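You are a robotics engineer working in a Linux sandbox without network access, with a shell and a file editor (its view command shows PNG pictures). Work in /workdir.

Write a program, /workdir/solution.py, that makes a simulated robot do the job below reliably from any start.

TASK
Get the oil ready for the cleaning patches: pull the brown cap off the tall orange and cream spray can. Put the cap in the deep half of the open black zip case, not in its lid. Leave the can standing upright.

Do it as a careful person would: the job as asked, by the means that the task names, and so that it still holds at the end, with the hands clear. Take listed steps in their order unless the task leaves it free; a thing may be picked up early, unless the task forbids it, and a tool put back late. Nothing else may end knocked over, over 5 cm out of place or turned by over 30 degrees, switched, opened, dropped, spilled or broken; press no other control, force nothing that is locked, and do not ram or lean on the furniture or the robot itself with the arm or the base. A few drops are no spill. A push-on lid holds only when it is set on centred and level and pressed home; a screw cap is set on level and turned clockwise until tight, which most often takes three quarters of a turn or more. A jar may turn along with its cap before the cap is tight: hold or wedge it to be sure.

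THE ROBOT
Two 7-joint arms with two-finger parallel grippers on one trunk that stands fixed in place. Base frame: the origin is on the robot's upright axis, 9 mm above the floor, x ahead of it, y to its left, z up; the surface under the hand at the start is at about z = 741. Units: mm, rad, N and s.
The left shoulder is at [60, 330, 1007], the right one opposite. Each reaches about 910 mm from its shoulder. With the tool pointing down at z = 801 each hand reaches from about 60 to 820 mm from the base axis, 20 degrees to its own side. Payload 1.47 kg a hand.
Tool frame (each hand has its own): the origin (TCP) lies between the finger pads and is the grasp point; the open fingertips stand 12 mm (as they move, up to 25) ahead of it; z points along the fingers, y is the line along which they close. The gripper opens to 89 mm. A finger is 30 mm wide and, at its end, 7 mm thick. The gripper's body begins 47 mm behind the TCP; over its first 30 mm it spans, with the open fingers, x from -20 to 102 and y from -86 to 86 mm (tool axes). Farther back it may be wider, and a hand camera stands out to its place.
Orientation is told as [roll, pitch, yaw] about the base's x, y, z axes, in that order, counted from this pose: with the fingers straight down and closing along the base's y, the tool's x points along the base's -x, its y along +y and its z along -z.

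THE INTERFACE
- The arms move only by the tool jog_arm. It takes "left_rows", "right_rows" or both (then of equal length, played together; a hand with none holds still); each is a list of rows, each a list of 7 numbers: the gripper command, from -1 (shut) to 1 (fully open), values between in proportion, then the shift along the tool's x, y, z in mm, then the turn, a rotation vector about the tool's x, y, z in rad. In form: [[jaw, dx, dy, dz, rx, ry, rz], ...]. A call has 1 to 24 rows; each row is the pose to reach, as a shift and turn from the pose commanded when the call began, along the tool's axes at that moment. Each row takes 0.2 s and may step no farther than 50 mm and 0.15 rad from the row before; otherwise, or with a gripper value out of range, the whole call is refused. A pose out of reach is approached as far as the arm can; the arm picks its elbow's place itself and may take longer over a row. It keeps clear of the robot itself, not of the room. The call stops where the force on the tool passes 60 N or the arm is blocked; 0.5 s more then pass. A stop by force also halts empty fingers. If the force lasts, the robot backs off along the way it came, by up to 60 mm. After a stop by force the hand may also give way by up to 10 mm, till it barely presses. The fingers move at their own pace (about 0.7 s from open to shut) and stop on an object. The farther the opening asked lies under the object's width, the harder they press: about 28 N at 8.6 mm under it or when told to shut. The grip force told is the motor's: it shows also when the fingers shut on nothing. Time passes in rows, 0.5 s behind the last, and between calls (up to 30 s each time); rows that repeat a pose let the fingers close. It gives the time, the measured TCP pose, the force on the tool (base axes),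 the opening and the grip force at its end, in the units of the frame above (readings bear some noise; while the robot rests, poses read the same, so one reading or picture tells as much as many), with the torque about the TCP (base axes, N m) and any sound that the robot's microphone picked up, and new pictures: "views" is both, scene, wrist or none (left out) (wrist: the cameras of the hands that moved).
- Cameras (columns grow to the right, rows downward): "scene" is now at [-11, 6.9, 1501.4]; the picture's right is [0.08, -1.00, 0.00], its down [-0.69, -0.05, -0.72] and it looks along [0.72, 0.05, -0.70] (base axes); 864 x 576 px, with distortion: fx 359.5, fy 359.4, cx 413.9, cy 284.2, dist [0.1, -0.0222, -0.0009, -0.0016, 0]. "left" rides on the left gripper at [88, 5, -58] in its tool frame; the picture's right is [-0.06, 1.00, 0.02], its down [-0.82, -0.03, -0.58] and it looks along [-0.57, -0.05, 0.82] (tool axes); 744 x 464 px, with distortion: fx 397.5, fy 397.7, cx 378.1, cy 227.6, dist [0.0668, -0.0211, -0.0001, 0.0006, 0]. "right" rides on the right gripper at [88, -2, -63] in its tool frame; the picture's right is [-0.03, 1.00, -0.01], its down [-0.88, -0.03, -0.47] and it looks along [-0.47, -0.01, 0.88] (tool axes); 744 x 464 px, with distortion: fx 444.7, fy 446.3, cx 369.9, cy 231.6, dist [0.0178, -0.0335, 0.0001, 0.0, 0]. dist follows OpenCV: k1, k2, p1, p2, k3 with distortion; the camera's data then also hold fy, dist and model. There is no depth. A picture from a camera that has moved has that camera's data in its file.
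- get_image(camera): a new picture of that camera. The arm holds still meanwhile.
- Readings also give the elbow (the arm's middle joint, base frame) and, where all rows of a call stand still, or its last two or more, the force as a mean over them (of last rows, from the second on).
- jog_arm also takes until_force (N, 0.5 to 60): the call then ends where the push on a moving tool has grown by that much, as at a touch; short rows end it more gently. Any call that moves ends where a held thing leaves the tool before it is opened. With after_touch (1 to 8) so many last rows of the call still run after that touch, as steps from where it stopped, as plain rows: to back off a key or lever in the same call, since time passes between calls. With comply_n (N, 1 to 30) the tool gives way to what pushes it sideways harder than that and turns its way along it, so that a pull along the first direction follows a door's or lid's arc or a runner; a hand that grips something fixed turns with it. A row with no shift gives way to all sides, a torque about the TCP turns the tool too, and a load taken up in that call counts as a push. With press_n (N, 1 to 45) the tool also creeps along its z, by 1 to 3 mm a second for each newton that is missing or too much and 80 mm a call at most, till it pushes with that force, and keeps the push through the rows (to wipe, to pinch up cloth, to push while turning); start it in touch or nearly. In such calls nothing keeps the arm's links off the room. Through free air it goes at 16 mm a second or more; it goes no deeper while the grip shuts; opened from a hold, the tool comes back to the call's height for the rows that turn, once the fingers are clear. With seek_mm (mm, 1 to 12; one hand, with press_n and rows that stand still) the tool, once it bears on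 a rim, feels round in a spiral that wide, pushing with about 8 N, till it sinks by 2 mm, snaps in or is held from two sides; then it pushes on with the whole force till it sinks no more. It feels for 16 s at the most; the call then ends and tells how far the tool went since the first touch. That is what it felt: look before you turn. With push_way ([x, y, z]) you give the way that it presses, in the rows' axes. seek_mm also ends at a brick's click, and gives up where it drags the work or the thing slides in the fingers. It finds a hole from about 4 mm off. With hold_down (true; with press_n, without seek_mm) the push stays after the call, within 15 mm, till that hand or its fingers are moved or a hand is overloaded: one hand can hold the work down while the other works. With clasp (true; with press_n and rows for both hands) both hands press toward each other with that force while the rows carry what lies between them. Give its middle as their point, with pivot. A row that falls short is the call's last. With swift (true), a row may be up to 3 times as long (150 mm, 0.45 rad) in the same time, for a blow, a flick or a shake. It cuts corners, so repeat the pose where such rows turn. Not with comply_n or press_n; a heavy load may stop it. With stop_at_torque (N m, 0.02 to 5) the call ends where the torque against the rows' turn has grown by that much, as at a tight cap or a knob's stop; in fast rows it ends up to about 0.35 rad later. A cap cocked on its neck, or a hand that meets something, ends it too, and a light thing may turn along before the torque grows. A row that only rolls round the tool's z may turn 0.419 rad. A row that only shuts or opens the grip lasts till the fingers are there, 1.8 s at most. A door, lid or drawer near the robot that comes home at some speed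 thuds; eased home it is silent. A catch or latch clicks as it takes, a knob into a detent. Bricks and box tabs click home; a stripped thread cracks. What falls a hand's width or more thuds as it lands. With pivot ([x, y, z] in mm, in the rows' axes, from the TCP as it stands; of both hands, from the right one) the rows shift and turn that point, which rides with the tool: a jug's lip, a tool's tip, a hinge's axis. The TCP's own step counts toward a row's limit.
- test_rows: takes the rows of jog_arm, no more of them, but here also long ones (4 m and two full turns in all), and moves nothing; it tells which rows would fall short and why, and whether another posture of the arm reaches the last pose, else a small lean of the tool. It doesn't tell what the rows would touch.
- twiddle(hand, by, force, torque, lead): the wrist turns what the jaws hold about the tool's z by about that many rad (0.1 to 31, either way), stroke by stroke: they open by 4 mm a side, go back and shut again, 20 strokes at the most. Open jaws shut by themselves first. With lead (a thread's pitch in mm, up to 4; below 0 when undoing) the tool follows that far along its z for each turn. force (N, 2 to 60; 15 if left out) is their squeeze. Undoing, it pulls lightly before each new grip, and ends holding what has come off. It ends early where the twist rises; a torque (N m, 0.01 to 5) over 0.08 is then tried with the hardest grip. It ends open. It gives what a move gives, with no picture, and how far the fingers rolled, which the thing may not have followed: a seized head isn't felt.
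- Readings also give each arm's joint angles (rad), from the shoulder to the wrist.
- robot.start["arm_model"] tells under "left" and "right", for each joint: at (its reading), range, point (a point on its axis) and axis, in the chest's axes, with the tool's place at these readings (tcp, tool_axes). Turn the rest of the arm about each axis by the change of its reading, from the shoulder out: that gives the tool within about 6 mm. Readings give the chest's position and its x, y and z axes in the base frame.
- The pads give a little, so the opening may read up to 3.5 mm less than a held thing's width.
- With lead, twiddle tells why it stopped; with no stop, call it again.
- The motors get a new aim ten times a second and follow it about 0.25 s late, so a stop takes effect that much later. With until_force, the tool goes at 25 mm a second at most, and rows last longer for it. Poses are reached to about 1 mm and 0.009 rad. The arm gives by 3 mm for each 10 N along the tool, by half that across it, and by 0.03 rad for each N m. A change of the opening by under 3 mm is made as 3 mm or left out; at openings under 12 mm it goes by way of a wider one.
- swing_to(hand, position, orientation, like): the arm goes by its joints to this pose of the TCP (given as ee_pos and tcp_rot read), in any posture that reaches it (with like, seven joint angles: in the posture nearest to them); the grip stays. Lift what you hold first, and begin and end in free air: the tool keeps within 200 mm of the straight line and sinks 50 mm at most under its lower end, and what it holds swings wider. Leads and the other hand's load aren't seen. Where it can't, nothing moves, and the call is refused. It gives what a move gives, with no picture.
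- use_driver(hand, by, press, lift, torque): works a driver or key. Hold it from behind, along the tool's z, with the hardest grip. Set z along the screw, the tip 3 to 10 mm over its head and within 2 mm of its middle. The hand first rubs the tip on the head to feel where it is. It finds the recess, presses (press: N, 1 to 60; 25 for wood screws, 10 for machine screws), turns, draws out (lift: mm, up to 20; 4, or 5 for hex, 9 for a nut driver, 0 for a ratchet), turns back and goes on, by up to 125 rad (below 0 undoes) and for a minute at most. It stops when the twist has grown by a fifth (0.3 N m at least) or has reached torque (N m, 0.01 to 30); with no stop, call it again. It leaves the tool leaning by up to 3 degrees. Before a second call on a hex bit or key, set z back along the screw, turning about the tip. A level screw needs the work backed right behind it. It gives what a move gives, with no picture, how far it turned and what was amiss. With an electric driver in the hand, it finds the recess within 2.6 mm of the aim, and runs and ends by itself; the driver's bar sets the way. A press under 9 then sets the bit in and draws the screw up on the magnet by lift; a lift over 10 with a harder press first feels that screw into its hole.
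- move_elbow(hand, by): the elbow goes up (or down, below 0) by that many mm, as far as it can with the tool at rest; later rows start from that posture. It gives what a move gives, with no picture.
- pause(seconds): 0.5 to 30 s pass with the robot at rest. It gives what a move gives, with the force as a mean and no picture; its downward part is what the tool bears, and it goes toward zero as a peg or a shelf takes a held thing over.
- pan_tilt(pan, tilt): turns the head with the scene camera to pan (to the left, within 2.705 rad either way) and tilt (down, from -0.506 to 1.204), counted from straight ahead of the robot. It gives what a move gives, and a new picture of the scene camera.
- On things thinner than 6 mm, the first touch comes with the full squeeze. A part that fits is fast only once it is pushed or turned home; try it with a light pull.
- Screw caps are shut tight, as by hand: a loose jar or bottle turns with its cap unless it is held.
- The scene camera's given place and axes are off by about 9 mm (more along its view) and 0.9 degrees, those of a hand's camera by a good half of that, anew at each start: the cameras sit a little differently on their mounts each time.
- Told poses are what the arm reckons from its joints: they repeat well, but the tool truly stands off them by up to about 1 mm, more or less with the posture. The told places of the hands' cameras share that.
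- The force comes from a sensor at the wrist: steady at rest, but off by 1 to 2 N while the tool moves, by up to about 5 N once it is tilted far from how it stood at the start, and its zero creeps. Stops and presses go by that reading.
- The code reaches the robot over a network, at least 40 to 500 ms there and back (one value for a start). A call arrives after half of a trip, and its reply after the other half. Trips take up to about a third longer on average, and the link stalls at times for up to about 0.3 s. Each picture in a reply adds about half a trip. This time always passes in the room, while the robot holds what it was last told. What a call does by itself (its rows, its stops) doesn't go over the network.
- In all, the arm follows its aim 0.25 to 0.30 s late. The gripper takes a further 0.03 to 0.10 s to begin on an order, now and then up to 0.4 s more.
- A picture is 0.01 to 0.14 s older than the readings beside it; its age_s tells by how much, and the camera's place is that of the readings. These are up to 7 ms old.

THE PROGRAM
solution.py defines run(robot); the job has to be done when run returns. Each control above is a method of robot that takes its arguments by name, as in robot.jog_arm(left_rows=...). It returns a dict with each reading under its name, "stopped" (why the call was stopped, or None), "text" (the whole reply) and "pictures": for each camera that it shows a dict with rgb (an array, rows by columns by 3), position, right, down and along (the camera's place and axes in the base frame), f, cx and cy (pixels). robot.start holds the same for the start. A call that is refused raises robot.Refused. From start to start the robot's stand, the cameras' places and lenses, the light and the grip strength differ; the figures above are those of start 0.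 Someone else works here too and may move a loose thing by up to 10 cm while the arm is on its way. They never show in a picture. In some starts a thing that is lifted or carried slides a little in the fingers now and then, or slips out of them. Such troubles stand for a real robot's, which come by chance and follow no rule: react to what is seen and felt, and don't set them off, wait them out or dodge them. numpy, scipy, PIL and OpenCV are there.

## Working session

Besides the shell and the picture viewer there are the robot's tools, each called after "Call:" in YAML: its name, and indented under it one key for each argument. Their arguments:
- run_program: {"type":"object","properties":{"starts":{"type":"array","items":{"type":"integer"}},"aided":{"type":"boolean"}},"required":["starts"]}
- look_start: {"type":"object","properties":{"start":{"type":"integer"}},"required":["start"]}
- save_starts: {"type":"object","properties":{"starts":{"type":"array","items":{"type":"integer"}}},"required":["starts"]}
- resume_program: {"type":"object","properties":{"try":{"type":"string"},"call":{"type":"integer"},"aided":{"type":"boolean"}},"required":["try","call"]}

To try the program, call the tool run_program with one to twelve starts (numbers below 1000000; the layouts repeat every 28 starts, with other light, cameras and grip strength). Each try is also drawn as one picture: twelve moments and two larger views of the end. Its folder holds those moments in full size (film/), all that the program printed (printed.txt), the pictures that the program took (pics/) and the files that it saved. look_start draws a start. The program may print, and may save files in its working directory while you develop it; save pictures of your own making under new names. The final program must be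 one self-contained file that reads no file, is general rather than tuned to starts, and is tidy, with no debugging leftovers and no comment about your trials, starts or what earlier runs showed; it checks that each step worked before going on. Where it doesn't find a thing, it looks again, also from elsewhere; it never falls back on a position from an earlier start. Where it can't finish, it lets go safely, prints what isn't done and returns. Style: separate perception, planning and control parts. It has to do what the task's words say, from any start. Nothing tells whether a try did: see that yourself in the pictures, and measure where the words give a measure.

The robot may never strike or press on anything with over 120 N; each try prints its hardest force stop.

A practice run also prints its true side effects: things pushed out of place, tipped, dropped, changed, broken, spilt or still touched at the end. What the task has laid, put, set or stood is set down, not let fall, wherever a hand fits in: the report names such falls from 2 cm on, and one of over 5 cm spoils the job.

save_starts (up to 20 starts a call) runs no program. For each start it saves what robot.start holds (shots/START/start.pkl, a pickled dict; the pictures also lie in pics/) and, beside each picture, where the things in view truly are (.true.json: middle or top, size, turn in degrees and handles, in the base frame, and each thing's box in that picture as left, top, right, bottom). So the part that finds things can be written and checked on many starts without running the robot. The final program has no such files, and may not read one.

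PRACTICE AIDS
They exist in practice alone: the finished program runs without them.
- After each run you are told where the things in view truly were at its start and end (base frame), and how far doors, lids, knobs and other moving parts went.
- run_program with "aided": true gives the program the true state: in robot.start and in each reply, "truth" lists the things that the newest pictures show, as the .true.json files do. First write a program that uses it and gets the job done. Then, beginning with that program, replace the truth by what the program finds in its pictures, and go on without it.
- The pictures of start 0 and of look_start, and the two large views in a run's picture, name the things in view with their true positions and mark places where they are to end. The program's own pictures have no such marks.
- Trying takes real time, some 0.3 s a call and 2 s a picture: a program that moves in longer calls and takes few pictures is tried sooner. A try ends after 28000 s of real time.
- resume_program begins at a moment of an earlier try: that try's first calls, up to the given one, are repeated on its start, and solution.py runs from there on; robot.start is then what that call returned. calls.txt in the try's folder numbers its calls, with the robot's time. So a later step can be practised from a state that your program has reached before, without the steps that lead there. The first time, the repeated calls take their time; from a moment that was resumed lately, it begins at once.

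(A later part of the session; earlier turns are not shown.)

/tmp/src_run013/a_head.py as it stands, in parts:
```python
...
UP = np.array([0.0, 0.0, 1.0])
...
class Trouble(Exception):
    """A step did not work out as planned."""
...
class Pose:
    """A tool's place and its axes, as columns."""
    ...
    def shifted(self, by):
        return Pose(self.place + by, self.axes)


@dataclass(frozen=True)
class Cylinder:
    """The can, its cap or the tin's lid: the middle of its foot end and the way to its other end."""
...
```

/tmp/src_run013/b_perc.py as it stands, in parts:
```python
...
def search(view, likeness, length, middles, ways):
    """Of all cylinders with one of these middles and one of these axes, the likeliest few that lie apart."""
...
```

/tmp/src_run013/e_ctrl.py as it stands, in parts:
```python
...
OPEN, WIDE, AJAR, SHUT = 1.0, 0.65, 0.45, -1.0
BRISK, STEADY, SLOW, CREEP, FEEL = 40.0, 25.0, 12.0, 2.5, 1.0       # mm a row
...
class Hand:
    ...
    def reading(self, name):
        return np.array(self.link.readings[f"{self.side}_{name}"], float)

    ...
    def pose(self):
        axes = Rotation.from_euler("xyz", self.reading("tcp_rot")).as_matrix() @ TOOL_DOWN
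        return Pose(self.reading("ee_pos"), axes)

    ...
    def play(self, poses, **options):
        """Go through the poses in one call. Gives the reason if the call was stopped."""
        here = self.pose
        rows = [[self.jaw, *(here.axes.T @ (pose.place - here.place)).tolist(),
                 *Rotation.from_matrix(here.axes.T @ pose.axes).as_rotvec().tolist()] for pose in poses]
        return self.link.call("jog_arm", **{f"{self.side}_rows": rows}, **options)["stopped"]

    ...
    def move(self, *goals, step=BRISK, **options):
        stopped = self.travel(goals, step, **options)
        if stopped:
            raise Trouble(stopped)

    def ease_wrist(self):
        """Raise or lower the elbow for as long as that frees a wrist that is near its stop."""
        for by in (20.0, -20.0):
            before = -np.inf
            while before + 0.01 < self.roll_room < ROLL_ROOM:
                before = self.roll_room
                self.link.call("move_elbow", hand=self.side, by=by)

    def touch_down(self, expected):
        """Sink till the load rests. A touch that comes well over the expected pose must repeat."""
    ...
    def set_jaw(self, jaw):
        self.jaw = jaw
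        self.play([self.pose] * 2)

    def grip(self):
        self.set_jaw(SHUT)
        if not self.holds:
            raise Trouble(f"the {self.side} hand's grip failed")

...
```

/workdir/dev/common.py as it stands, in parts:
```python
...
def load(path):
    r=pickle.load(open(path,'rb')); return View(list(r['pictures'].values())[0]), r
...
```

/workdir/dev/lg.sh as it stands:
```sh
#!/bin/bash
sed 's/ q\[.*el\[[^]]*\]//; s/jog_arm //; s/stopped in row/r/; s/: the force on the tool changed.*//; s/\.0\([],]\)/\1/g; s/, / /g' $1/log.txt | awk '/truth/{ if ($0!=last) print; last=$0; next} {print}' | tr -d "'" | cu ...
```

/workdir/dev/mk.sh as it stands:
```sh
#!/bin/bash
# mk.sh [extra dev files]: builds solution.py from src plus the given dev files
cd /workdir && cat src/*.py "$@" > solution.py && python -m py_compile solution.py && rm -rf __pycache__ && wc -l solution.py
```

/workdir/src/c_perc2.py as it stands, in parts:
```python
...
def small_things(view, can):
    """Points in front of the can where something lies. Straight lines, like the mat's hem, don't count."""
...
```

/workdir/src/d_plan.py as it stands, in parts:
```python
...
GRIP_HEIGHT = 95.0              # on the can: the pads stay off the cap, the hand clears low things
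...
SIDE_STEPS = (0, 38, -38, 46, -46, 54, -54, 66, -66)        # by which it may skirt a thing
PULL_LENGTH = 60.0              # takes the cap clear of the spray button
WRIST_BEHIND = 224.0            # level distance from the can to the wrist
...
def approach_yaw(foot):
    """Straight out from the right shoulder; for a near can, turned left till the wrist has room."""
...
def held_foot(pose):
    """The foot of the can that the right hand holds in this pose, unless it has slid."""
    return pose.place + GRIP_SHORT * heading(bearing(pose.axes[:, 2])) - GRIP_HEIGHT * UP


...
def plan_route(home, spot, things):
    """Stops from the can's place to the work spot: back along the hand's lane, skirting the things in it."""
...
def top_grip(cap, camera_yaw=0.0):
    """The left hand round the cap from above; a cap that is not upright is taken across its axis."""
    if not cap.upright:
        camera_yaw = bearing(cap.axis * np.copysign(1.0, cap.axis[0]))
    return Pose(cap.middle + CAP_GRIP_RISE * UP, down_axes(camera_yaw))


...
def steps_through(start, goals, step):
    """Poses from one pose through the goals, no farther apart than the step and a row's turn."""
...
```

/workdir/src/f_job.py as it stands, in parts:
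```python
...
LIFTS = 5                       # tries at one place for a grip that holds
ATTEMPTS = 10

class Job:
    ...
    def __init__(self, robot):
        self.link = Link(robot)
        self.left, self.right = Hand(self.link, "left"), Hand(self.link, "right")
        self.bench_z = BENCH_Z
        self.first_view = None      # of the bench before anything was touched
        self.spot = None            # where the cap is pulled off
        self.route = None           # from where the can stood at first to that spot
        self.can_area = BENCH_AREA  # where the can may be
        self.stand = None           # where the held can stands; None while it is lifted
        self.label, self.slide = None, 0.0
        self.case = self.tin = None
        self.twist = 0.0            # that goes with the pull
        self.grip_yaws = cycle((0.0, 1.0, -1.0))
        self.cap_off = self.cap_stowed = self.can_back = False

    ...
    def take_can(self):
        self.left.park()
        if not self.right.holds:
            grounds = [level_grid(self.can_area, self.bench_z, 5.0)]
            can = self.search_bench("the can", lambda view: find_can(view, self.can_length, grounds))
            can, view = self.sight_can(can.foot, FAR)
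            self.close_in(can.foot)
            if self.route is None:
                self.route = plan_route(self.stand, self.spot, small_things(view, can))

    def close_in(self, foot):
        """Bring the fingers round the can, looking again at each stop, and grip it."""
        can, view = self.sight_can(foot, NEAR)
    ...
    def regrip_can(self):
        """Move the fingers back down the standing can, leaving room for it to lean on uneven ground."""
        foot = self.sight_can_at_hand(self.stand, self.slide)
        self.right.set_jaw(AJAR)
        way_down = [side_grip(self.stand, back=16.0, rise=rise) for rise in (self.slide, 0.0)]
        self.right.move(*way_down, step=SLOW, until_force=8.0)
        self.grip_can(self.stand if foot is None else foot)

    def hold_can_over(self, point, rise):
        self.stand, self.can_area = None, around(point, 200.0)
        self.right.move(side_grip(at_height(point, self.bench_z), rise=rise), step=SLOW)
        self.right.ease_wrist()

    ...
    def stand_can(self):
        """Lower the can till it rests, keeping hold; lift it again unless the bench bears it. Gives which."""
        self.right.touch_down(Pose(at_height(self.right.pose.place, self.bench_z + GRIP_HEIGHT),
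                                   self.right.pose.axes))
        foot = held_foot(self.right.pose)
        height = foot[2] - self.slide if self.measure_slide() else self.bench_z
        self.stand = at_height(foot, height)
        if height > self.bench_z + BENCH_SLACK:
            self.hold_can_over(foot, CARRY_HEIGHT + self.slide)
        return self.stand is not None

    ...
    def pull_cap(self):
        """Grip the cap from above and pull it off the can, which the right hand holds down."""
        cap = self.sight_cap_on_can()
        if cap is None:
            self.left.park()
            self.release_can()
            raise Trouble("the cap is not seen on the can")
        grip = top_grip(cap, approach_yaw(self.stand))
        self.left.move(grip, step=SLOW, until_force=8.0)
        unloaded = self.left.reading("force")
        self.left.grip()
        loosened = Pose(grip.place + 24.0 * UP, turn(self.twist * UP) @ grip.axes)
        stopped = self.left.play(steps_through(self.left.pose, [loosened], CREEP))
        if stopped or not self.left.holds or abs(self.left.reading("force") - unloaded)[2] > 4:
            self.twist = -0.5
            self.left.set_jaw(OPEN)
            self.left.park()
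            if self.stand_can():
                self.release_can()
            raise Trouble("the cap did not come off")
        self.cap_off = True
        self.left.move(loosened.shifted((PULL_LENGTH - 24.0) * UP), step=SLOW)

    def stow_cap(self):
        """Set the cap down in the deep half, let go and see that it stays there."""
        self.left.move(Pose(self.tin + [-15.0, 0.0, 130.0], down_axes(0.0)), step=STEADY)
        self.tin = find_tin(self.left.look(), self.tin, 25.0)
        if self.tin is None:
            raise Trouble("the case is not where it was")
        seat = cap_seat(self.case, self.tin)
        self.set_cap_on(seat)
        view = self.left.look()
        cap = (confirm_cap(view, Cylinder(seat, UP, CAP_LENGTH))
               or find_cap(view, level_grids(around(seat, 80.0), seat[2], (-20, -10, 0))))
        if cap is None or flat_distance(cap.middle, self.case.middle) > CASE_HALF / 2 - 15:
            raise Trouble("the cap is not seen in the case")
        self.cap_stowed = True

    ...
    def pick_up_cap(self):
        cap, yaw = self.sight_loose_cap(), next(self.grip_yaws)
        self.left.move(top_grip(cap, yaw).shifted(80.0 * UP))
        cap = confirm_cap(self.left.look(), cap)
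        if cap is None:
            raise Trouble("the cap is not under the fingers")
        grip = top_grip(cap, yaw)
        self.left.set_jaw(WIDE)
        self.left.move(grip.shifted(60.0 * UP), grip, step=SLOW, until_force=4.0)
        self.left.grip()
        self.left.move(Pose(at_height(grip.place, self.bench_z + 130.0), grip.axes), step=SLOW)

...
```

```bash
cd /workdir && dev/lg.sh runs/015_start92 > /tmp/l.txt; sed -n '150,178p;203,222p;250,262p' /tmp/l.txt | sed 's/(tin lid.*//' | grep -v get_image; grep -B3 "fell short" runs/015_start92/log.txt | cut -c1-260; python -c "
import pickle; s=pickle.load(open('runs/015_start92/p000.pkl','rb')); print(s['arm_model']['left']['range'])"
```

```text
73 R t125.7 [423.2 -167.8 836.6] [-0.01 -1 1.12] F[-0.1 0 0.1] gap 52.0 27.8 
        truth [(oil can [428 -159 817] 0) (can cap [428 -158 897] 0) 
     > slide -1.00 0.0s
== pull_cap
75 L t131.0 [426.1 -160.3 986] [-0 -0 -2.03] F[-0.3 0.4 0.1] gap 88.8 0.0 
        truth [(oil can [428 -159 817] 0) (can cap [428 -159 897] 0) 
        truth [(oil can [428 -159 817] 0) (can cap [428 -158 897] 0) 
     > camera_error ([ 0.5 -4.5  1.2] 0.88) 0.2s
     > confirm_cap Cyl([ 427.5 -156.8  875.4],[  0   0 100]) 0.1s
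77 L t135.4 [427.2 -155.9 907.2] [-0 -0 -2.03] F[-0.1 0.3 0.2] gap 88.8 0.0 
78 L t137.4 [427.8 -156.7 908] [0 -0 -2.03] F[0.9 -2.2 1.7] gap 52.0 27.7 
        truth [(oil can [427 -158 817] 0) (can cap [427 -158 897] 0) 
79 L t140.1 [427.1 -156.4 925.4] [0 0.01 -2.02] F[1.4 -2.8 -9.4] gap 52.0 27.8 
        truth [(oil can [428 -157 819] 1) (can cap [427 -157 900] 1) 
80 L t142.5 [427.2 -157.4 923.8] [0 0.01 -2.02] F[-0.5 0.4 0] gap 88.8 0.1 
        truth [(oil can [428 -158 817] 0) (can cap [428 -157 897] 0) 
81 L t148.0 [392.4 481.2 1096.6] [0.01 0 1.93] F[-0.3 0.2 0] gap 88.8 0.0 
== stand_can
82 R t149.2 [423.2 -167.5 837] [-0 -1 1.12] F[-0.1 0.1 0.3] gap 52.0 27.8 STOP r 2 (right hand)
     > slide -1.00 0.0s
== release_can
84 R t151.2 [423.2 -167.5 837] [-0 -1 1.12] F[-0.2 0.1 0] gap 64.7 0.1 
        truth [(oil can [428 -158 817] 0) (can cap [428 -158 897] 0) 
85 R t152.7 [423.2 -167.5 837] [-0 -1 1.12] F[-0.3 0.1 0] gap 88.8 0.0 
86 R t154.6 [396.8 -220.6 875.5] [-0 -1 1.12] F[-0.2 0 -0.1] gap 88.8 0.1 
!! TROUBLE the cap did not come off
     > slide -1.00 0.0s
== pull_cap
100 L t182.4 [426.7 -159.9 984.6] [-0 0 -2.03] F[-0.4 0 0.1] gap 88.8 0.2 
     > camera_error ([ 0.6 -4.5  1.3] 0.88) 0.3s
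     > confirm_cap Cyl([ 429.  -156.1  875.4],[  0   0 100]) 0.1s
102 L t186.8 [429.3 -156.3 907.4] [0 -0 -2.03] F[-0.2 0.3 0.2] gap 88.8 0.2 
103 L t188.9 [429.5 -156.4 907.8] [0 -0 -2.03] F[0.1 0.2 0.2] gap 51.6 28.1 
104 L t191.6 [429.4 -155 925.2] [0 0 -2.52] F[2.4 -3 -11] gap 51.6 27.6 
        truth [(oil can [428 -156 834] 0) (can cap [428 -156 914] 0) 
105 L t194.0 [429.8 -155.9 923.1] [0.01 -0 -2.52] F[0 0.1 -0.1] gap 88.8 0.1 
        truth [(oil can [429 -158 830] 0) (can cap [429 -157 910] 0) 
106 L t199.0 [393.1 479 1103.5] [0 -0.01 1.94] F[0 0.3 0] gap 88.8 0.1 
!! TROUBLE the left hand fell short of its goal
== clear_hands
== take_can
== pull_cap
107 L t203.7 [426.2 -159.3 983.4] [-0 -0 -2.03] F[0.1 0.9 0.1] gap 88.8 0.1 
     > camera_error ([ 0.5 -4.5  1.2] 0.88) 0.3s
        truth [(oil can [429 -157 831] 1) 
122 L t233.3 [392.1 479.7 1090.1] [-0 0 1.94] F[-0.3 0.3 0.1] gap 88.8 0.2 
## FAULT [ 505.7 -196.2  747.2]
123 R t234.6 [424.5 -166.8 837] [0 -0.99 1.11] F[0.1 0 0.1] gap 64.7 0.0 
        truth [(oil can [419 -166 817] 0) 
124 R t235.9 [424.5 -167.1 873.3] [0 -0.99 1.11] F[0 -0.2 0] gap 64.7 0.1 
        truth [(oil can [419 -166 817] 0) (can cap [331 129 801] 0) 
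125 R t237.8 [424.6 -167 873.3] [0 -0.99 1.11] F[0.1 -0.1 0.7] gap 52.0 27.2 
        truth [(oil can [424 -168 817] 0) (can cap [331 129 801] 0) 
126 R t239.5 [423.6 -167.1 911.6] [-0 -1 1.12] F[0.2 -0.2 -0.1] gap 13.3 27.6 STOP r 4 (right hand): the held thing left the tool; the commanded pose is now the measured one 
        truth [(oil can [419 -175 817] 0) (can cap [331 129 801] 0) 
== clear_hands
127 R t241.0 [423.5 -166.9 911.7] [-0 -1 1.12] F[0.1 -0.2 -0.1] gap 64.4 0.2 
        truth [('oil can', [429.0, -158.0, 830.0], 0), ('can cap', [429.0, -157.0, 910.0], 0), ('tin lid', [327.0, 121.0, 774.0], 0)]
106 jog_arm L t199.0 [393.1, 479.0, 1103.5] [0.0, -0.01, 1.94] F[0.0, 0.3, 0.0] gap 88.8 0.1 q[-0.1 -0.4 -0.2  2.  -0.1  1.5 -1.5] el[  -5  334 1298] 
        truth [('oil can', [429.0, -158.0, 830.0], 0), ('can cap', [429.0, -157.0, 910.0], 0), ('tin lid', [327.0, 121.0, 774.0], 0)]
!! TROUBLE the left hand fell short of its goal
[[-3.05433, 3.05433], [-2.02458, 2.05949], [-3.05433, 3.05433], [-0.05236, 3.15905], [-3.05433, 3.05433], [-1.65806, 3.10669], [-3.05433, 3.05433]]
```

```bash
cd /workdir; cat > dev/t33.py <<'E'
import re,glob,os,sys,numpy as np
for d in sorted(sum((glob.glob(p) for p in sys.argv[1:]),[])):
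    if not os.path.exists(d+'/log.txt'): continue
    L=open(d+'/log.txt').read().split('\n'); calls=[]; can=cap=None; sec=None
    for l in L:
        if l.startswith('=='): sec=l
        m=re.match(r'(\d+) jog_arm L t\S+ \[(.*?)\] \[(.*?)\] F\[(.*?)\] gap (\S+) (\S+)',l)
        if m: calls.append(dict(sec=sec,n=int(m[1]),z=float(m[2].split(',')[2]),F=m[4],gap=float(m[5]),g=float(m[6]),pop='pop' in l,can=can,cap=cap)); cur=calls[-1]
        elif re.match(r'\d+ ',l): cur={}
        m=re.search(r"'oil can', \[(.*?)\]",l)
        if m: can=cur['can']=float(m[1].split(',')[2])
        m=re.search(r"'can cap', \[(.*?)\]",l)
        if m: cap=cur['cap']=float(m[1].split(',')[2])
    for a,b,c in zip(calls,calls[1:],calls[2:]):
        if c['sec']=='== pull_cap' and a['gap']>60 and b['gap']<60:
            print(os.path.basename(d),f"grip {b['g']:.0f} hand+{c['z']-b['z']:.1f} capslid {c['z']-b['z']-c['cap']+b['cap']:.0f} can+{c['can']-b['can']:.0f} F[{c['F']}] gap {c['gap']} {'pop' if c['pop'] else ''}")
E
python dev/t33.py 'runs/00[89]*' 'runs/01*' | sed 's/_start/_/' | awk '{printf "%-75s", $0; if (NR%2==0) print ""}'; echo; ls runs | awk -F_ '{print $1}' | uniq -c | tr '\n' ' '
```

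```text
008_28 grip 28 hand+24.2 capslid 0 can+0 F[-0.2, 0.2, -0.4] gap 51.8 pop   008_29 grip 23 hand+23.1 capslid 0 can+0 F[0.1, 0.3, -0.1] gap 52.0 pop    
008_30 grip 26 hand+25.1 capslid 0 can+0 F[-0.1, 0.1, -0.3] gap 52.3 pop   008_32 grip 28 hand+24.6 capslid 1 can+0 F[0.1, 0.2, 0.2] gap 52.4 pop     
008_33 grip 25 hand+22.4 capslid 0 can+1 F[0.1, -0.1, -0.3] gap 51.6 pop   008_34 grip 28 hand+24.1 capslid 0 can+0 F[-0.1, 0.2, 0.0] gap 51.5 pop    
008_35 grip 28 hand+24.3 capslid 0 can+0 F[-0.2, -0.3, -0.1] gap 52.1 pop  008_36 grip 28 hand+24.7 capslid -0 can+0 F[0.2, -0.2, -0.1] gap 51.8 pop  
008_37 grip 28 hand+23.9 capslid -0 can+0 F[0.1, 0.1, 0.1] gap 51.9 pop    008_38 grip 27 hand+24.0 capslid 0 can+0 F[-0.5, -0.1, -0.4] gap 51.7 pop  
008_39 grip 25 hand+22.7 capslid -0 can+0 F[-0.1, -0.2, -0.1] gap 52.4 pop 009_29 grip 23 hand+22.8 capslid -0 can+0 F[0.1, 0.1, -0.5] gap 51.7 pop   
009_30 grip 25 hand+25.0 capslid 0 can+0 F[0.0, -0.3, -0.4] gap 52.3 pop   009_31 grip 22 hand+23.4 capslid -1 can+0 F[0.0, 0.1, -0.3] gap 52.5 pop   
009_32 grip 28 hand+24.6 capslid 1 can+0 F[-0.1, 0.1, -0.1] gap 52.4 pop   009_33 grip 25 hand+23.8 capslid -0 can+1 F[-0.2, -0.3, -0.1] gap 52.0 pop 
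009_33 grip 25 hand+23.7 capslid -0 can+0 F[0.1, 0.1, -0.3] gap 52.0       010_56 grip 28 hand+23.7 capslid -0 can+0 F[-0.3, 0.5, -0.1] gap 52.0 pop  
010_57 grip 26 hand+23.5 capslid -0 can+0 F[-0.3, -0.1, -0.5] gap 51.7 pop 010_58 grip 28 hand+22.5 capslid -0 can+0 F[0.2, 0.1, -0.3] gap 52.5 pop   
010_60 grip 28 hand+0.1 capslid 0 can+0 F[0.1, -0.3, 0.2] gap 88.5         010_60 grip 28 hand+24.4 capslid 0 can+0 F[0.5, -0.4, -0.2] gap 52.4 pop   
010_61 grip 28 hand+24.0 capslid 0 can+0 F[-0.5, 0.2, 0.3] gap 51.7 pop    010_62 grip 24 hand+21.4 capslid -1 can+0 F[0.0, 0.2, -0.1] gap 51.7 pop   
010_63 grip 28 hand+23.7 capslid -0 can+0 F[0.5, 0.4, -0.4] gap 52.5 pop   012_58 grip 28 hand+25.5 capslid 0 can+0 F[0.1, 0.3, -0.7] gap 52.5 pop    
012_84 grip 20 hand+23.3 capslid -1 can+0 F[-0.2, -0.1, 0.0] gap 51.6 pop  012_85 grip 23 hand+22.5 capslid -0 can+0 F[0.1, 0.1, 0.0] gap 51.7 pop    
012_87 grip 28 hand+24.4 capslid 0 can+0 F[0.3, 0.2, -0.3] gap 52.5 pop    012_90 grip 22 hand+22.6 capslid -0 can+0 F[0.4, -0.1, -0.2] gap 52.0 pop  
013_85 grip 23 hand+23.2 capslid 0 can+0 F[0.0, 0.1, -0.1] gap 51.7 pop    013_89 grip 27 hand+22.8 capslid 1 can+0 F[-0.1, 0.2, -0.1] gap 51.7 pop   
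013_91 grip 20 hand+23.3 capslid 0 can+0 F[0.5, -0.3, -0.1] gap 52.5 pop   013_92 grip 28 hand+24.3 capslid -1 can+0 F[-0.1, 0.4, -0.1] gap 52.0 pop  
013_93 grip 27 hand+23.5 capslid -0 can+0 F[0.1, 0.2, -0.2] gap 51.7 pop   013_94 grip 28 hand+22.6 capslid -0 can+0 F[0.1, 0.0, -0.5] gap 52.1 pop   
014_56 grip 28 hand+24.5 capslid -0 can+0 F[-0.4, 0.6, 0.3] gap 52.4 pop   014_57 grip 27 hand+24.1 capslid 0 can+0 F[-0.2, -0.2, -1.3] gap 51.9 pop  
014_93 grip 27 hand+25.8 capslid -0 can+0 F[0.1, 0.0, -0.4] gap 51.7 pop   015_56 grip 28 hand+23.9 capslid -0 can+0 F[-0.1, 0.2, -0.1] gap 52.4 pop  
015_57 grip 27 hand+22.8 capslid -0 can+0 F[0.0, -0.7, -0.8] gap 51.9 pop  015_58 grip 28 hand+24.2 capslid 0 can+1 F[0.1, 0.2, -0.3] gap 52.5 pop    
015_60 grip 28 hand+22.6 capslid 1 can+0 F[0.2, -0.5, 0.3] gap 52.4 pop    015_92 grip 28 hand+17.4 capslid 14 can+2 F[1.4, -2.8, -9.4] gap 52.0      
015_92 grip 28 hand+17.4 capslid 0 can+17 F[2.4, -3.0, -11.0] gap 51.6     015_92 grip 28 hand+22.6 capslid -0 can+0 F[-0.1, 0.1, -0.1] gap 51.6 pop  

      1 002       1 003       1 004      12 005       1 006       3 007      12 008       6 009       7 010       1 011       6 012       6 013       6 014       5 015 
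```

```bash
cd /workdir && grep -n -i "pull" -A12 dev/e3.py | head -50; for d in runs/005_start8 runs/005_start0 runs/005_start5; do echo $d; grep -i "pull" $d/printed.txt | cut -c1-200 | head -12; done
```

```text
50:        b.last = robot.jog_arm(left_rows=[[-1, 0, 0, -3, 0, 0, 0]] * 2); b.say('left', 'pull')
51-        if k > 1 and b.last['left_force'][2] > -1: break
52-        f = b.last['left_force'][2]
53:    print('pull', f, 'grip', b.last['left_finger_force'])
54-    b.move('left', top + 60 * Z, RL, step=8)
55-    if lost('left'): return
56-    b.snap('left', 'c3')
57-    b.snap('scene', 's2')
58-    t = np.array([*tin['centre'][:2], tin['foot_top_z'][1]])
59-    b.move('left', t + [-20, -30, 230], rpy(0, 0.35, np.pi))
60-    if lost('left'): return
61-    tin = thing(b.snap('left', 'd1'), 'patch tin lid'); t = np.array([*tin['centre'][:2], tin['foot_top_z'][1]])
62-    RL = rpy(0, 0, np.pi)
63-    b.move('left', t + [-10, 0, 130], RL)
64-    if lost('left'): return
65-    tin = thing(b.snap('left', 'd2'), 'patch tin lid'); t = np.array([*tin['centre'][:2], tin['foot_top_z'][1]])
runs/005_start8
pull -4.0 grip 26.0
runs/005_start0
pull 0.4 grip 27.8
runs/005_start5
pull -2.7 grip 28.0
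```

```bash
cd /workdir; sed -n '76,81p' runs/015_start92/calls.txt | cut -c1-150; cat > solution.py <<'E'
import numpy as np
def say(tag, r):
    t = {x['name'][-7:]: x['centre'] for x in r.get('truth', []) if x['name'] in ('gun oil can', 'gun oil can cap') and 'centre' in x}
    print(tag, 'L', r['left_ee_pos'][2], r['left_force'], r['left_wrist_torque'], r['left_finger_force'], 'R', r['right_ee_pos'][2], r['right_force'], [v[2] for v in t.values()], r.get('heard') or '', r['stopped'] or '')
def run(robot):
    say('start', robot.start)
    for k in range(14):
        r = robot.jog_arm(left_rows=[[-1, 0, 0, -2.5, 0, 0, 0]] * 3)
        say(k, r)
        if k == 6: print(r['text'][:200], '...', r['text'][-300:])
        if r.get('heard'): break
E
```

```text
76 131.2 s get_image
77 135.4 s jog_arm
78 137.4 s jog_arm
79 140.1 s jog_arm
80 142.5 s jog_arm
81 148.0 s jog_arm
```

Call:
resume_program:
  try: "015_start92"
  call: 78
  aided: true

```text
start 92: the program ran to its end; ended at 149 s after 8 calls; force stops 0; side effects: oil can was pushed out of place; oil can is still touched; oil can/cap is still touched; picture: runs/016_start92/film.png
truly, at the start (base frame, mm): gun oil can middle [930.0, -255.0, 821.0], turned -94.0 degrees; cleaning kit case top [347.0, 140.0, 751.0], turned -84.0 degrees; air rifle middle [500.0, 217.0, 785.0], turned -55.0 degrees; rifle trigger middle [530.0, 141.0, 780.0], turned to -0.0 degrees (shut 0.0, open 10.0); safety catch middle [600.0, 138.0, 811.0], slid to -4.0 (shut -4.0, open 4.0); lid middle [391.0, 112.0, 764.0], turned -176.0 degrees; small oil bottle middle [387.0, 148.0, 764.0], turned -176.0 degrees; scope zoom ring middle [631.0, 195.0, 830.0], turned to 0.0 degrees (shut 0.0, open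 90.0); patch tin lid middle [327.0, 121.0, 774.0], turned -86.0 degrees; cleaning kit case middle [348.0, 136.0, 770.0], turned -84.0 degrees; instruction card middle [439.0, 248.0, 777.0], its own corners [[380.0, 295.0, 748.0], [445.0, 174.0, 747.0], [497.0, 202.0, 807.0], [432.0, 323.0, 807.0]], 79% lying open; eyepiece ring middle [674.0, 134.0, 835.0], turned to -0.0 degrees (shut -90.0, open 90.0); patch tin middle [327.0, 121.0, 763.0], turned -86.0 degrees; elevation dial middle [612.0, 274.0, 838.0], turned to -0.0 degrees (shut -90.0, open 90.0); kit case lid middle [366.0, -17.0, 767.0], turned to 189.6 degrees (shut 0.0, open 200.0); muzzle guide middle [329.0, 181.0, 763.0], turned -76.0 degrees
truly, at the end (base frame, mm): gun oil can middle [428.0, -158.0, 817.0], turned -36.0 degrees; cleaning kit case top [347.0, 140.0, 751.0], turned -84.0 degrees; gun oil can cap middle [427.0, -158.0, 907.0], turned -36.0 degrees; kit case lid middle [366.0, -17.0, 767.0], turned to 189.6 degrees (shut 0.0, open 200.0); lid middle [391.0, 112.0, 764.0], turned -176.0 degrees; patch tin lid middle [327.0, 121.0, 774.0], turned -86.0 degrees; gun cleaning mat middle [561.0, 119.0, 743.0], its own corners [[207.0, 582.0, 729.0], [655.0, -458.0, 745.0], [1000.0, -288.0, 745.0], [481.0, 585.0, 726.0]], 100% lying open; patch tin middle [327.0, 121.0, 763.0], turned -86.0 degrees; cleaning kit case middle [348.0, 136.0, 770.0], turned -84.0 degrees; rifle trigger middle [530.0, 141.0, 780.0], turned to -0.0 degrees (shut 0.0, open 10.0); small oil bottle middle [387.0, 148.0, 764.0], turned -176.0 degrees; air rifle middle [500.0, 217.0, 785.0], turned -55.0 degrees; safety catch middle [600.0, 138.0, 811.0], slid to -4.0 (shut -4.0, open 4.0); muzzle guide middle [329.0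, 181.0, 763.0], turned -76.0 degrees; eyepiece ring middle [674.0, 134.0, 835.0], turned to -0.0 degrees (shut -90.0, open 90.0); cleaning patch middle [565.0, -534.0, 743.0], its own corners [[549.0, -502.0, 745.0], [563.0, -571.0, 743.0], [581.0, -568.0, 743.0], [567.0, -498.0, 744.0]], 100% lying open
truly, parts that move: rifle trigger turns from 0 (shut) to 10 (open) degrees: -0 at the start, -0 to -0 on the way, -0 at the end; safety catch slides from -4 (shut) to 4 (open) mm: -4 at the start, -4 to -4 on the way, -4 at the end; scope zoom ring turns from 0 (shut) to 90 (open) degrees: 0 at the start, 0 to 0 on the way, 0 at the end; eyepiece ring turns from -90 (shut) to 90 (open) degrees: -0 at the start, -0 to -0 on the way, -0 at the end; elevation dial turns from -90 (shut) to 90 (open) degrees: -0 at the start, -0 to -0 on the way, -0 at the end; kit case lid turns from 0 (shut) to 200 (open) degrees: 189.6 at the start, 189.6 to 189.6 on the way, 189.6 at the end; scope objective lens turns from 0 (shut) to 96 (open) degrees: 48 at the start, 48 to 48 on the way, 48 at the end; windage dial turns from -90 (shut) to 90 (open) degrees: 0 at the start, 0 to 0 on the way, 0 at the end
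start L 907.8 [0.9, -2.2, 1.7] [-0.05, -0.05, 0.0] 27.6 R 836.6 [-1.4, 2.3, 0.1] [817.0, 897.0]  
0 L 907.8 [1.1, -2.0, -2.0] [-0.13, -0.1, 0.01] 27.7 R 836.6 [-1.5, 2.3, 0.1] [817.0, 897.0]  
1 L 908.6 [1.5, -2.9, -3.9] [-0.09, -0.12, 0.01] 27.7 R 837.7 [-1.9, 2.8, 2.0] [818.0, 898.0]  
2 L 909.9 [1.9, -3.4, -6.5] [-0.15, -0.19, 0.04] 27.3 R 838.7 [-2.4, 3.6, 4.6] [819.0, 899.0]  
3 L 918.2 [1.4, 0.6, 1.5] [-0.01, -0.07, 0.01] 27.0 R 837.5 [-1.5, -0.3, 1.7] [817.0, 897.0]  
4 L 918.2 [2.2, -0.7, -4.4] [-0.03, -0.1, 0.03] 27.1 R 837.6 [-2.4, 0.8, 2.5] [817.0, 897.0]  
5 L 919.3 [2.5, -1.2, -7.0] [-0.02, -0.2, 0.05] 26.7 R 838.6 [-2.9, 1.1, 5.0] [818.0, 898.0]  
6 L 920.3 [2.2, -0.9, -9.3] [0.01, -0.22, 0.04] 27.3 R 839.6 [-2.7, 0.7, 7.3] [819.0, 899.0]  
time_s: 147.1
left_ee_pos: [428.1, -156.3, 920.3]
left_tcp_rot: [0.003, 0.0, -2.026]
left_force: [2.2, -0.9, -9.3]
left_mean force: [2.09, -0.95, -9.13]
left_wrist_torque: [0.01, -0.22, 0.04]
left_fin ... ht_joint angles: [0.298, 0.517, -0.506, 2.644, -1.309, -1.222, -3.033]
right_elbow: [243.9, -300.0, 1239.0]
left joints allow a turn about the tool's z of: [5.585, -0.873]
chest position: [0.1, -0.1, 1007.1]
chest axes: [[1.0, 0.0, 0.0], [0.0, 1.0, 0.0], [0.0, 0.0, 1.0]]
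head pan, tilt: [0.0, 0.852]
7 L 928.0 [-0.3, 0.1, 0.1] [-0.02, -0.05, 0.0] 26.9 R 837.4 [0.1, -0.2, 2.4] [817.0, 907.0] pop
```

```bash
cd /workdir && python - <<'E'
def sub(path, old, new):
    s=open(path).read(); assert s.count(old)==1,(path,old,s.count(old)); open(path,'w').write(s.replace(old,new))
p='src/f_job.py'
sub(p,'''        self.twist = 0.0            # that goes with the pull
''','')
s=open(p).read(); a=s.index('        grip = top_grip(cap, approach_yaw(self.stand))\n        self.left.move(grip'); b=s.index('    def stow_cap')
s=s[:a]+'''        grip = top_grip(cap, approach_yaw(self.stand))
        self.left.move(grip, step=SLOW, until_force=8.0)
        self.cap_off = self.tug()
        if not self.cap_off:
            self.left.set_jaw(OPEN)
            self.left.pull_up(30.0, SLOW)
            raise Trouble("the cap did not come off")
        self.left.move(grip.shifted(PULL_LENGTH * UP), step=SLOW)

    def tug(self):
        """Grip and pull harder till the hands part. Gives whether the cap came, rather than a grip slid."""
        unloaded, apart = self.left.reading("force"), self.left.pose.place - self.right.pose.place
        self.left.grip()
        for _ in range(TUGS):
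            if self.left.pull_up(8.0, CREEP) or not self.left.holds:
                return False
            if (self.left.pose.place - self.right.pose.place - apart)[2] > 13:
                return abs(self.left.reading("force") - unloaded)[2] < 3
        return False

'''+s[b:]
open(p,'w').write(s)
sub(p,'ATTEMPTS = 10','TUGS = 7                        # each adds some 8 N to the pull, as the arms give\nATTEMPTS = 12')
sub(p,'''                self.route = plan_route(self.stand, self.spot, small_things(view, can))
''','''                self.route = plan_route(self.stand, self.spot, small_things(view, can))
        elif self.stand is not None:
            self.reseat_can()
''')
sub(p,'''    def hold_can_over(self''','''    def reseat_can(self):
        """A pull may have drawn the can up through the fingers: if so, stand it again and grip it anew."""
        self.right.touch_down(Pose(at_height(self.right.pose.place, self.stand[2] + GRIP_HEIGHT),
                                   self.right.pose.axes))
        self.slide = held_foot(self.right.pose)[2] - self.stand[2]
        if self.slide < -6:
            self.regrip_can()

    def hold_can_over(self''')
sub(p,'''        self.right.touch_down(Pose(at_height(self.right.pose.place, self.stand[2] + GRIP_HEIGHT),
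                                   self.right.pose.axes))
''','''        self.right.touch_down(self.right.pose.at_height(self.stand[2] + GRIP_HEIGHT))
''')
sub(p,'''        self.right.touch_down(Pose(at_height(self.right.pose.place, self.bench_z + GRIP_HEIGHT),
                                   self.right.pose.axes))
''','''        self.right.touch_down(self.right.pose.at_height(self.bench_z + GRIP_HEIGHT))
''')
sub(p,"self.left.move(Pose(at_height(grip.place, self.bench_z + 130.0), grip.axes), step=SLOW)","self.left.move(grip.at_height(self.bench_z + 130.0), step=SLOW)")
sub('src/a_head.py','''        return Pose(self.place + by, self.axes)
''','''        return Pose(self.place + by, self.axes)

    def at_height(self, z):
        return Pose(at_height(self.place, z), self.axes)
''')
sub('src/e_ctrl.py','''    def ease_wrist(self):''','''    def pull_up(self, by, step):
        """Raise the arm's aim, whether or not the hand can follow. Gives the reason if it was stopped."""
        return self.play(steps_through(self.pose, [self.pose.shifted(by * UP)], step))

    def ease_wrist(self):''')
sub('src/d_plan.py','PULL_LENGTH = 60.0              # takes the cap clear of the spray button','PULL_LENGTH = 70.0              # takes the cap clear of the spray button, also if a grip has slid')
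E
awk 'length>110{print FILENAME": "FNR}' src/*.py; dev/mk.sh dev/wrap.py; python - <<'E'
import re,glob,os
# how the cap sits in the left hand on the way to the case
for d in sorted(glob.glob('/workdir/runs/00[89]*')+glob.glob('/workdir/runs/01*')):
    if not os.path.exists(d+'/log.txt'): continue
    out=[];z=None
    for l in open(d+'/log.txt'):
        m=re.match(r'(\d+) jog_arm L t\S+ \[(.*?)\] \[(.*?)\] F\[(.*?)\] gap (\S+) (\S+)',l)
        if m: z=float(m[2].split(',')[2]); gap=float(m[5])
        elif re.match(r'\d+ ',l): z=None
        m=re.search(r"'can cap', \[(.*?)\], (\S+)\)",l)
        if m and z and gap<60: out.append(f"{z-float(m[1].split(',')[2]):.0f}/{float(m[2]):.0f}/{gap:.0f}")
    if any(int(o.split('/')[0])>13 or int(o.split('/')[0])<6 or int(o.split('/')[1])>2 or int(o.split('/')[2])<40 for o in out): print(os.path.basename(d),' '.join(out))
E
```

```text
1241 solution.py
008_start34 8/1/52 8/1/52 3/1/46 2/2/46 2/2/46 2/2/46 2/1/46
009_start30 10/0/52 10/0/52 10/0/52 186/0/0 8/0/47 9/1/47 9/0/47 9/0/47 9/0/47 9/0/47
009_start32 11/0/52 12/0/52 11/0/52 143/12/0 17/10/50 20/8/47 21/8/47 20/8/47 20/7/47 20/7/47
009_start33 10/0/52 10/0/52 51/0/0 11/0/52 11/1/52 11/0/52 11/0/52 11/1/52 12/0/52 11/0/52 11/0/52
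010_start58 12/0/52 11/1/52 12/1/52 12/1/52 13/1/52 12/18/52 12/18/52 12/1/52 12/1/52 12/1/52 12/1/52 12/1/52
010_start62 11/0/52 10/0/52 11/0/52 4/1/52 4/1/52 4/18/52 4/1/52 4/1/52 2/21/51 1/4/51 -6/7/51 -6/25/51 -7/8/51 -12/10/51 -11/28/51 -13/11/51 -12/11/51 -10/28/51 -13/11/51 -13/10/51 -10/28/51 -13/10/51 -12/11/51 -11/28/51 -12/11/51 -13/10/51 -10/28/51 -13/10/51 -13/10/51 -10/28/51 -13/10/51 -13/10/51 -12/10/51 -12/11/51 -12/11/51 -13/10/51 -13/11/51 -12/11/51
012_start85 14/0/52 13/1/52 13/0/52 6/1/52 6/1/52 6/1/52 6/1/52
014_start93 10/0/52 9/0/52 3/1/46 4/0/46 4/0/46 4/0/46 4/0/46
015_start56 9/4/52 8/4/52 8/4/52 9/4/52 9/4/52 9/4/52 9/4/52 9/4/52
015_start57 11/5/52 11/5/52 11/5/52 12/5/52 11/5/52 12/5/52 11/5/52 11/5/52
015_start58 12/6/52 12/6/52 11/6/52 11/6/52 12/6/52 12/6/52 12/6/52 12/6/52
015_start92 11/0/52 25/1/52 11/0/52 11/0/52 11/1/52 11/1/52 11/0/52 12/1/52 11/0/52 11/1/52 12/1/52
```

```bash
cd /workdir; ls; ls src dev; wc -l src/*.py solution.py
```

```text
dev
pics
runs
shots
solution.py
src
start0
dev:
cands.pkl
cans.py
common.py
e1.py
e2.py
e3.py
e4.py
e5.py
faults.py
faults2.py
fsel.py
kin.py
lg.sh
lib0.py
mk.sh
mont.py
offs.pkl
slides.py
t1.py
t10.py
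t11.py
t12.py
t13.py
t14.py
t15.py
t16.py
t17.py
t18.py
t19.py
t2.py
t20.py
t21.py
t22.py
t23.py
t3.py
t30.py
t31.py
t32.py
t33.py
t4.py
t5.py
t6.py
t7.py
t8.py
t9.py
wrap.py

src:
a_head.py
b_perc.py
c_perc1.py
c_perc2.py
d_plan.py
e_ctrl.py
f_job.py
   113 src/a_head.py
   274 src/b_perc.py
    34 src/c_perc1.py
   157 src/c_perc2.py
   125 src/d_plan.py
   132 src/e_ctrl.py
   351 src/f_job.py
  1241 solution.py
  2427 total
```

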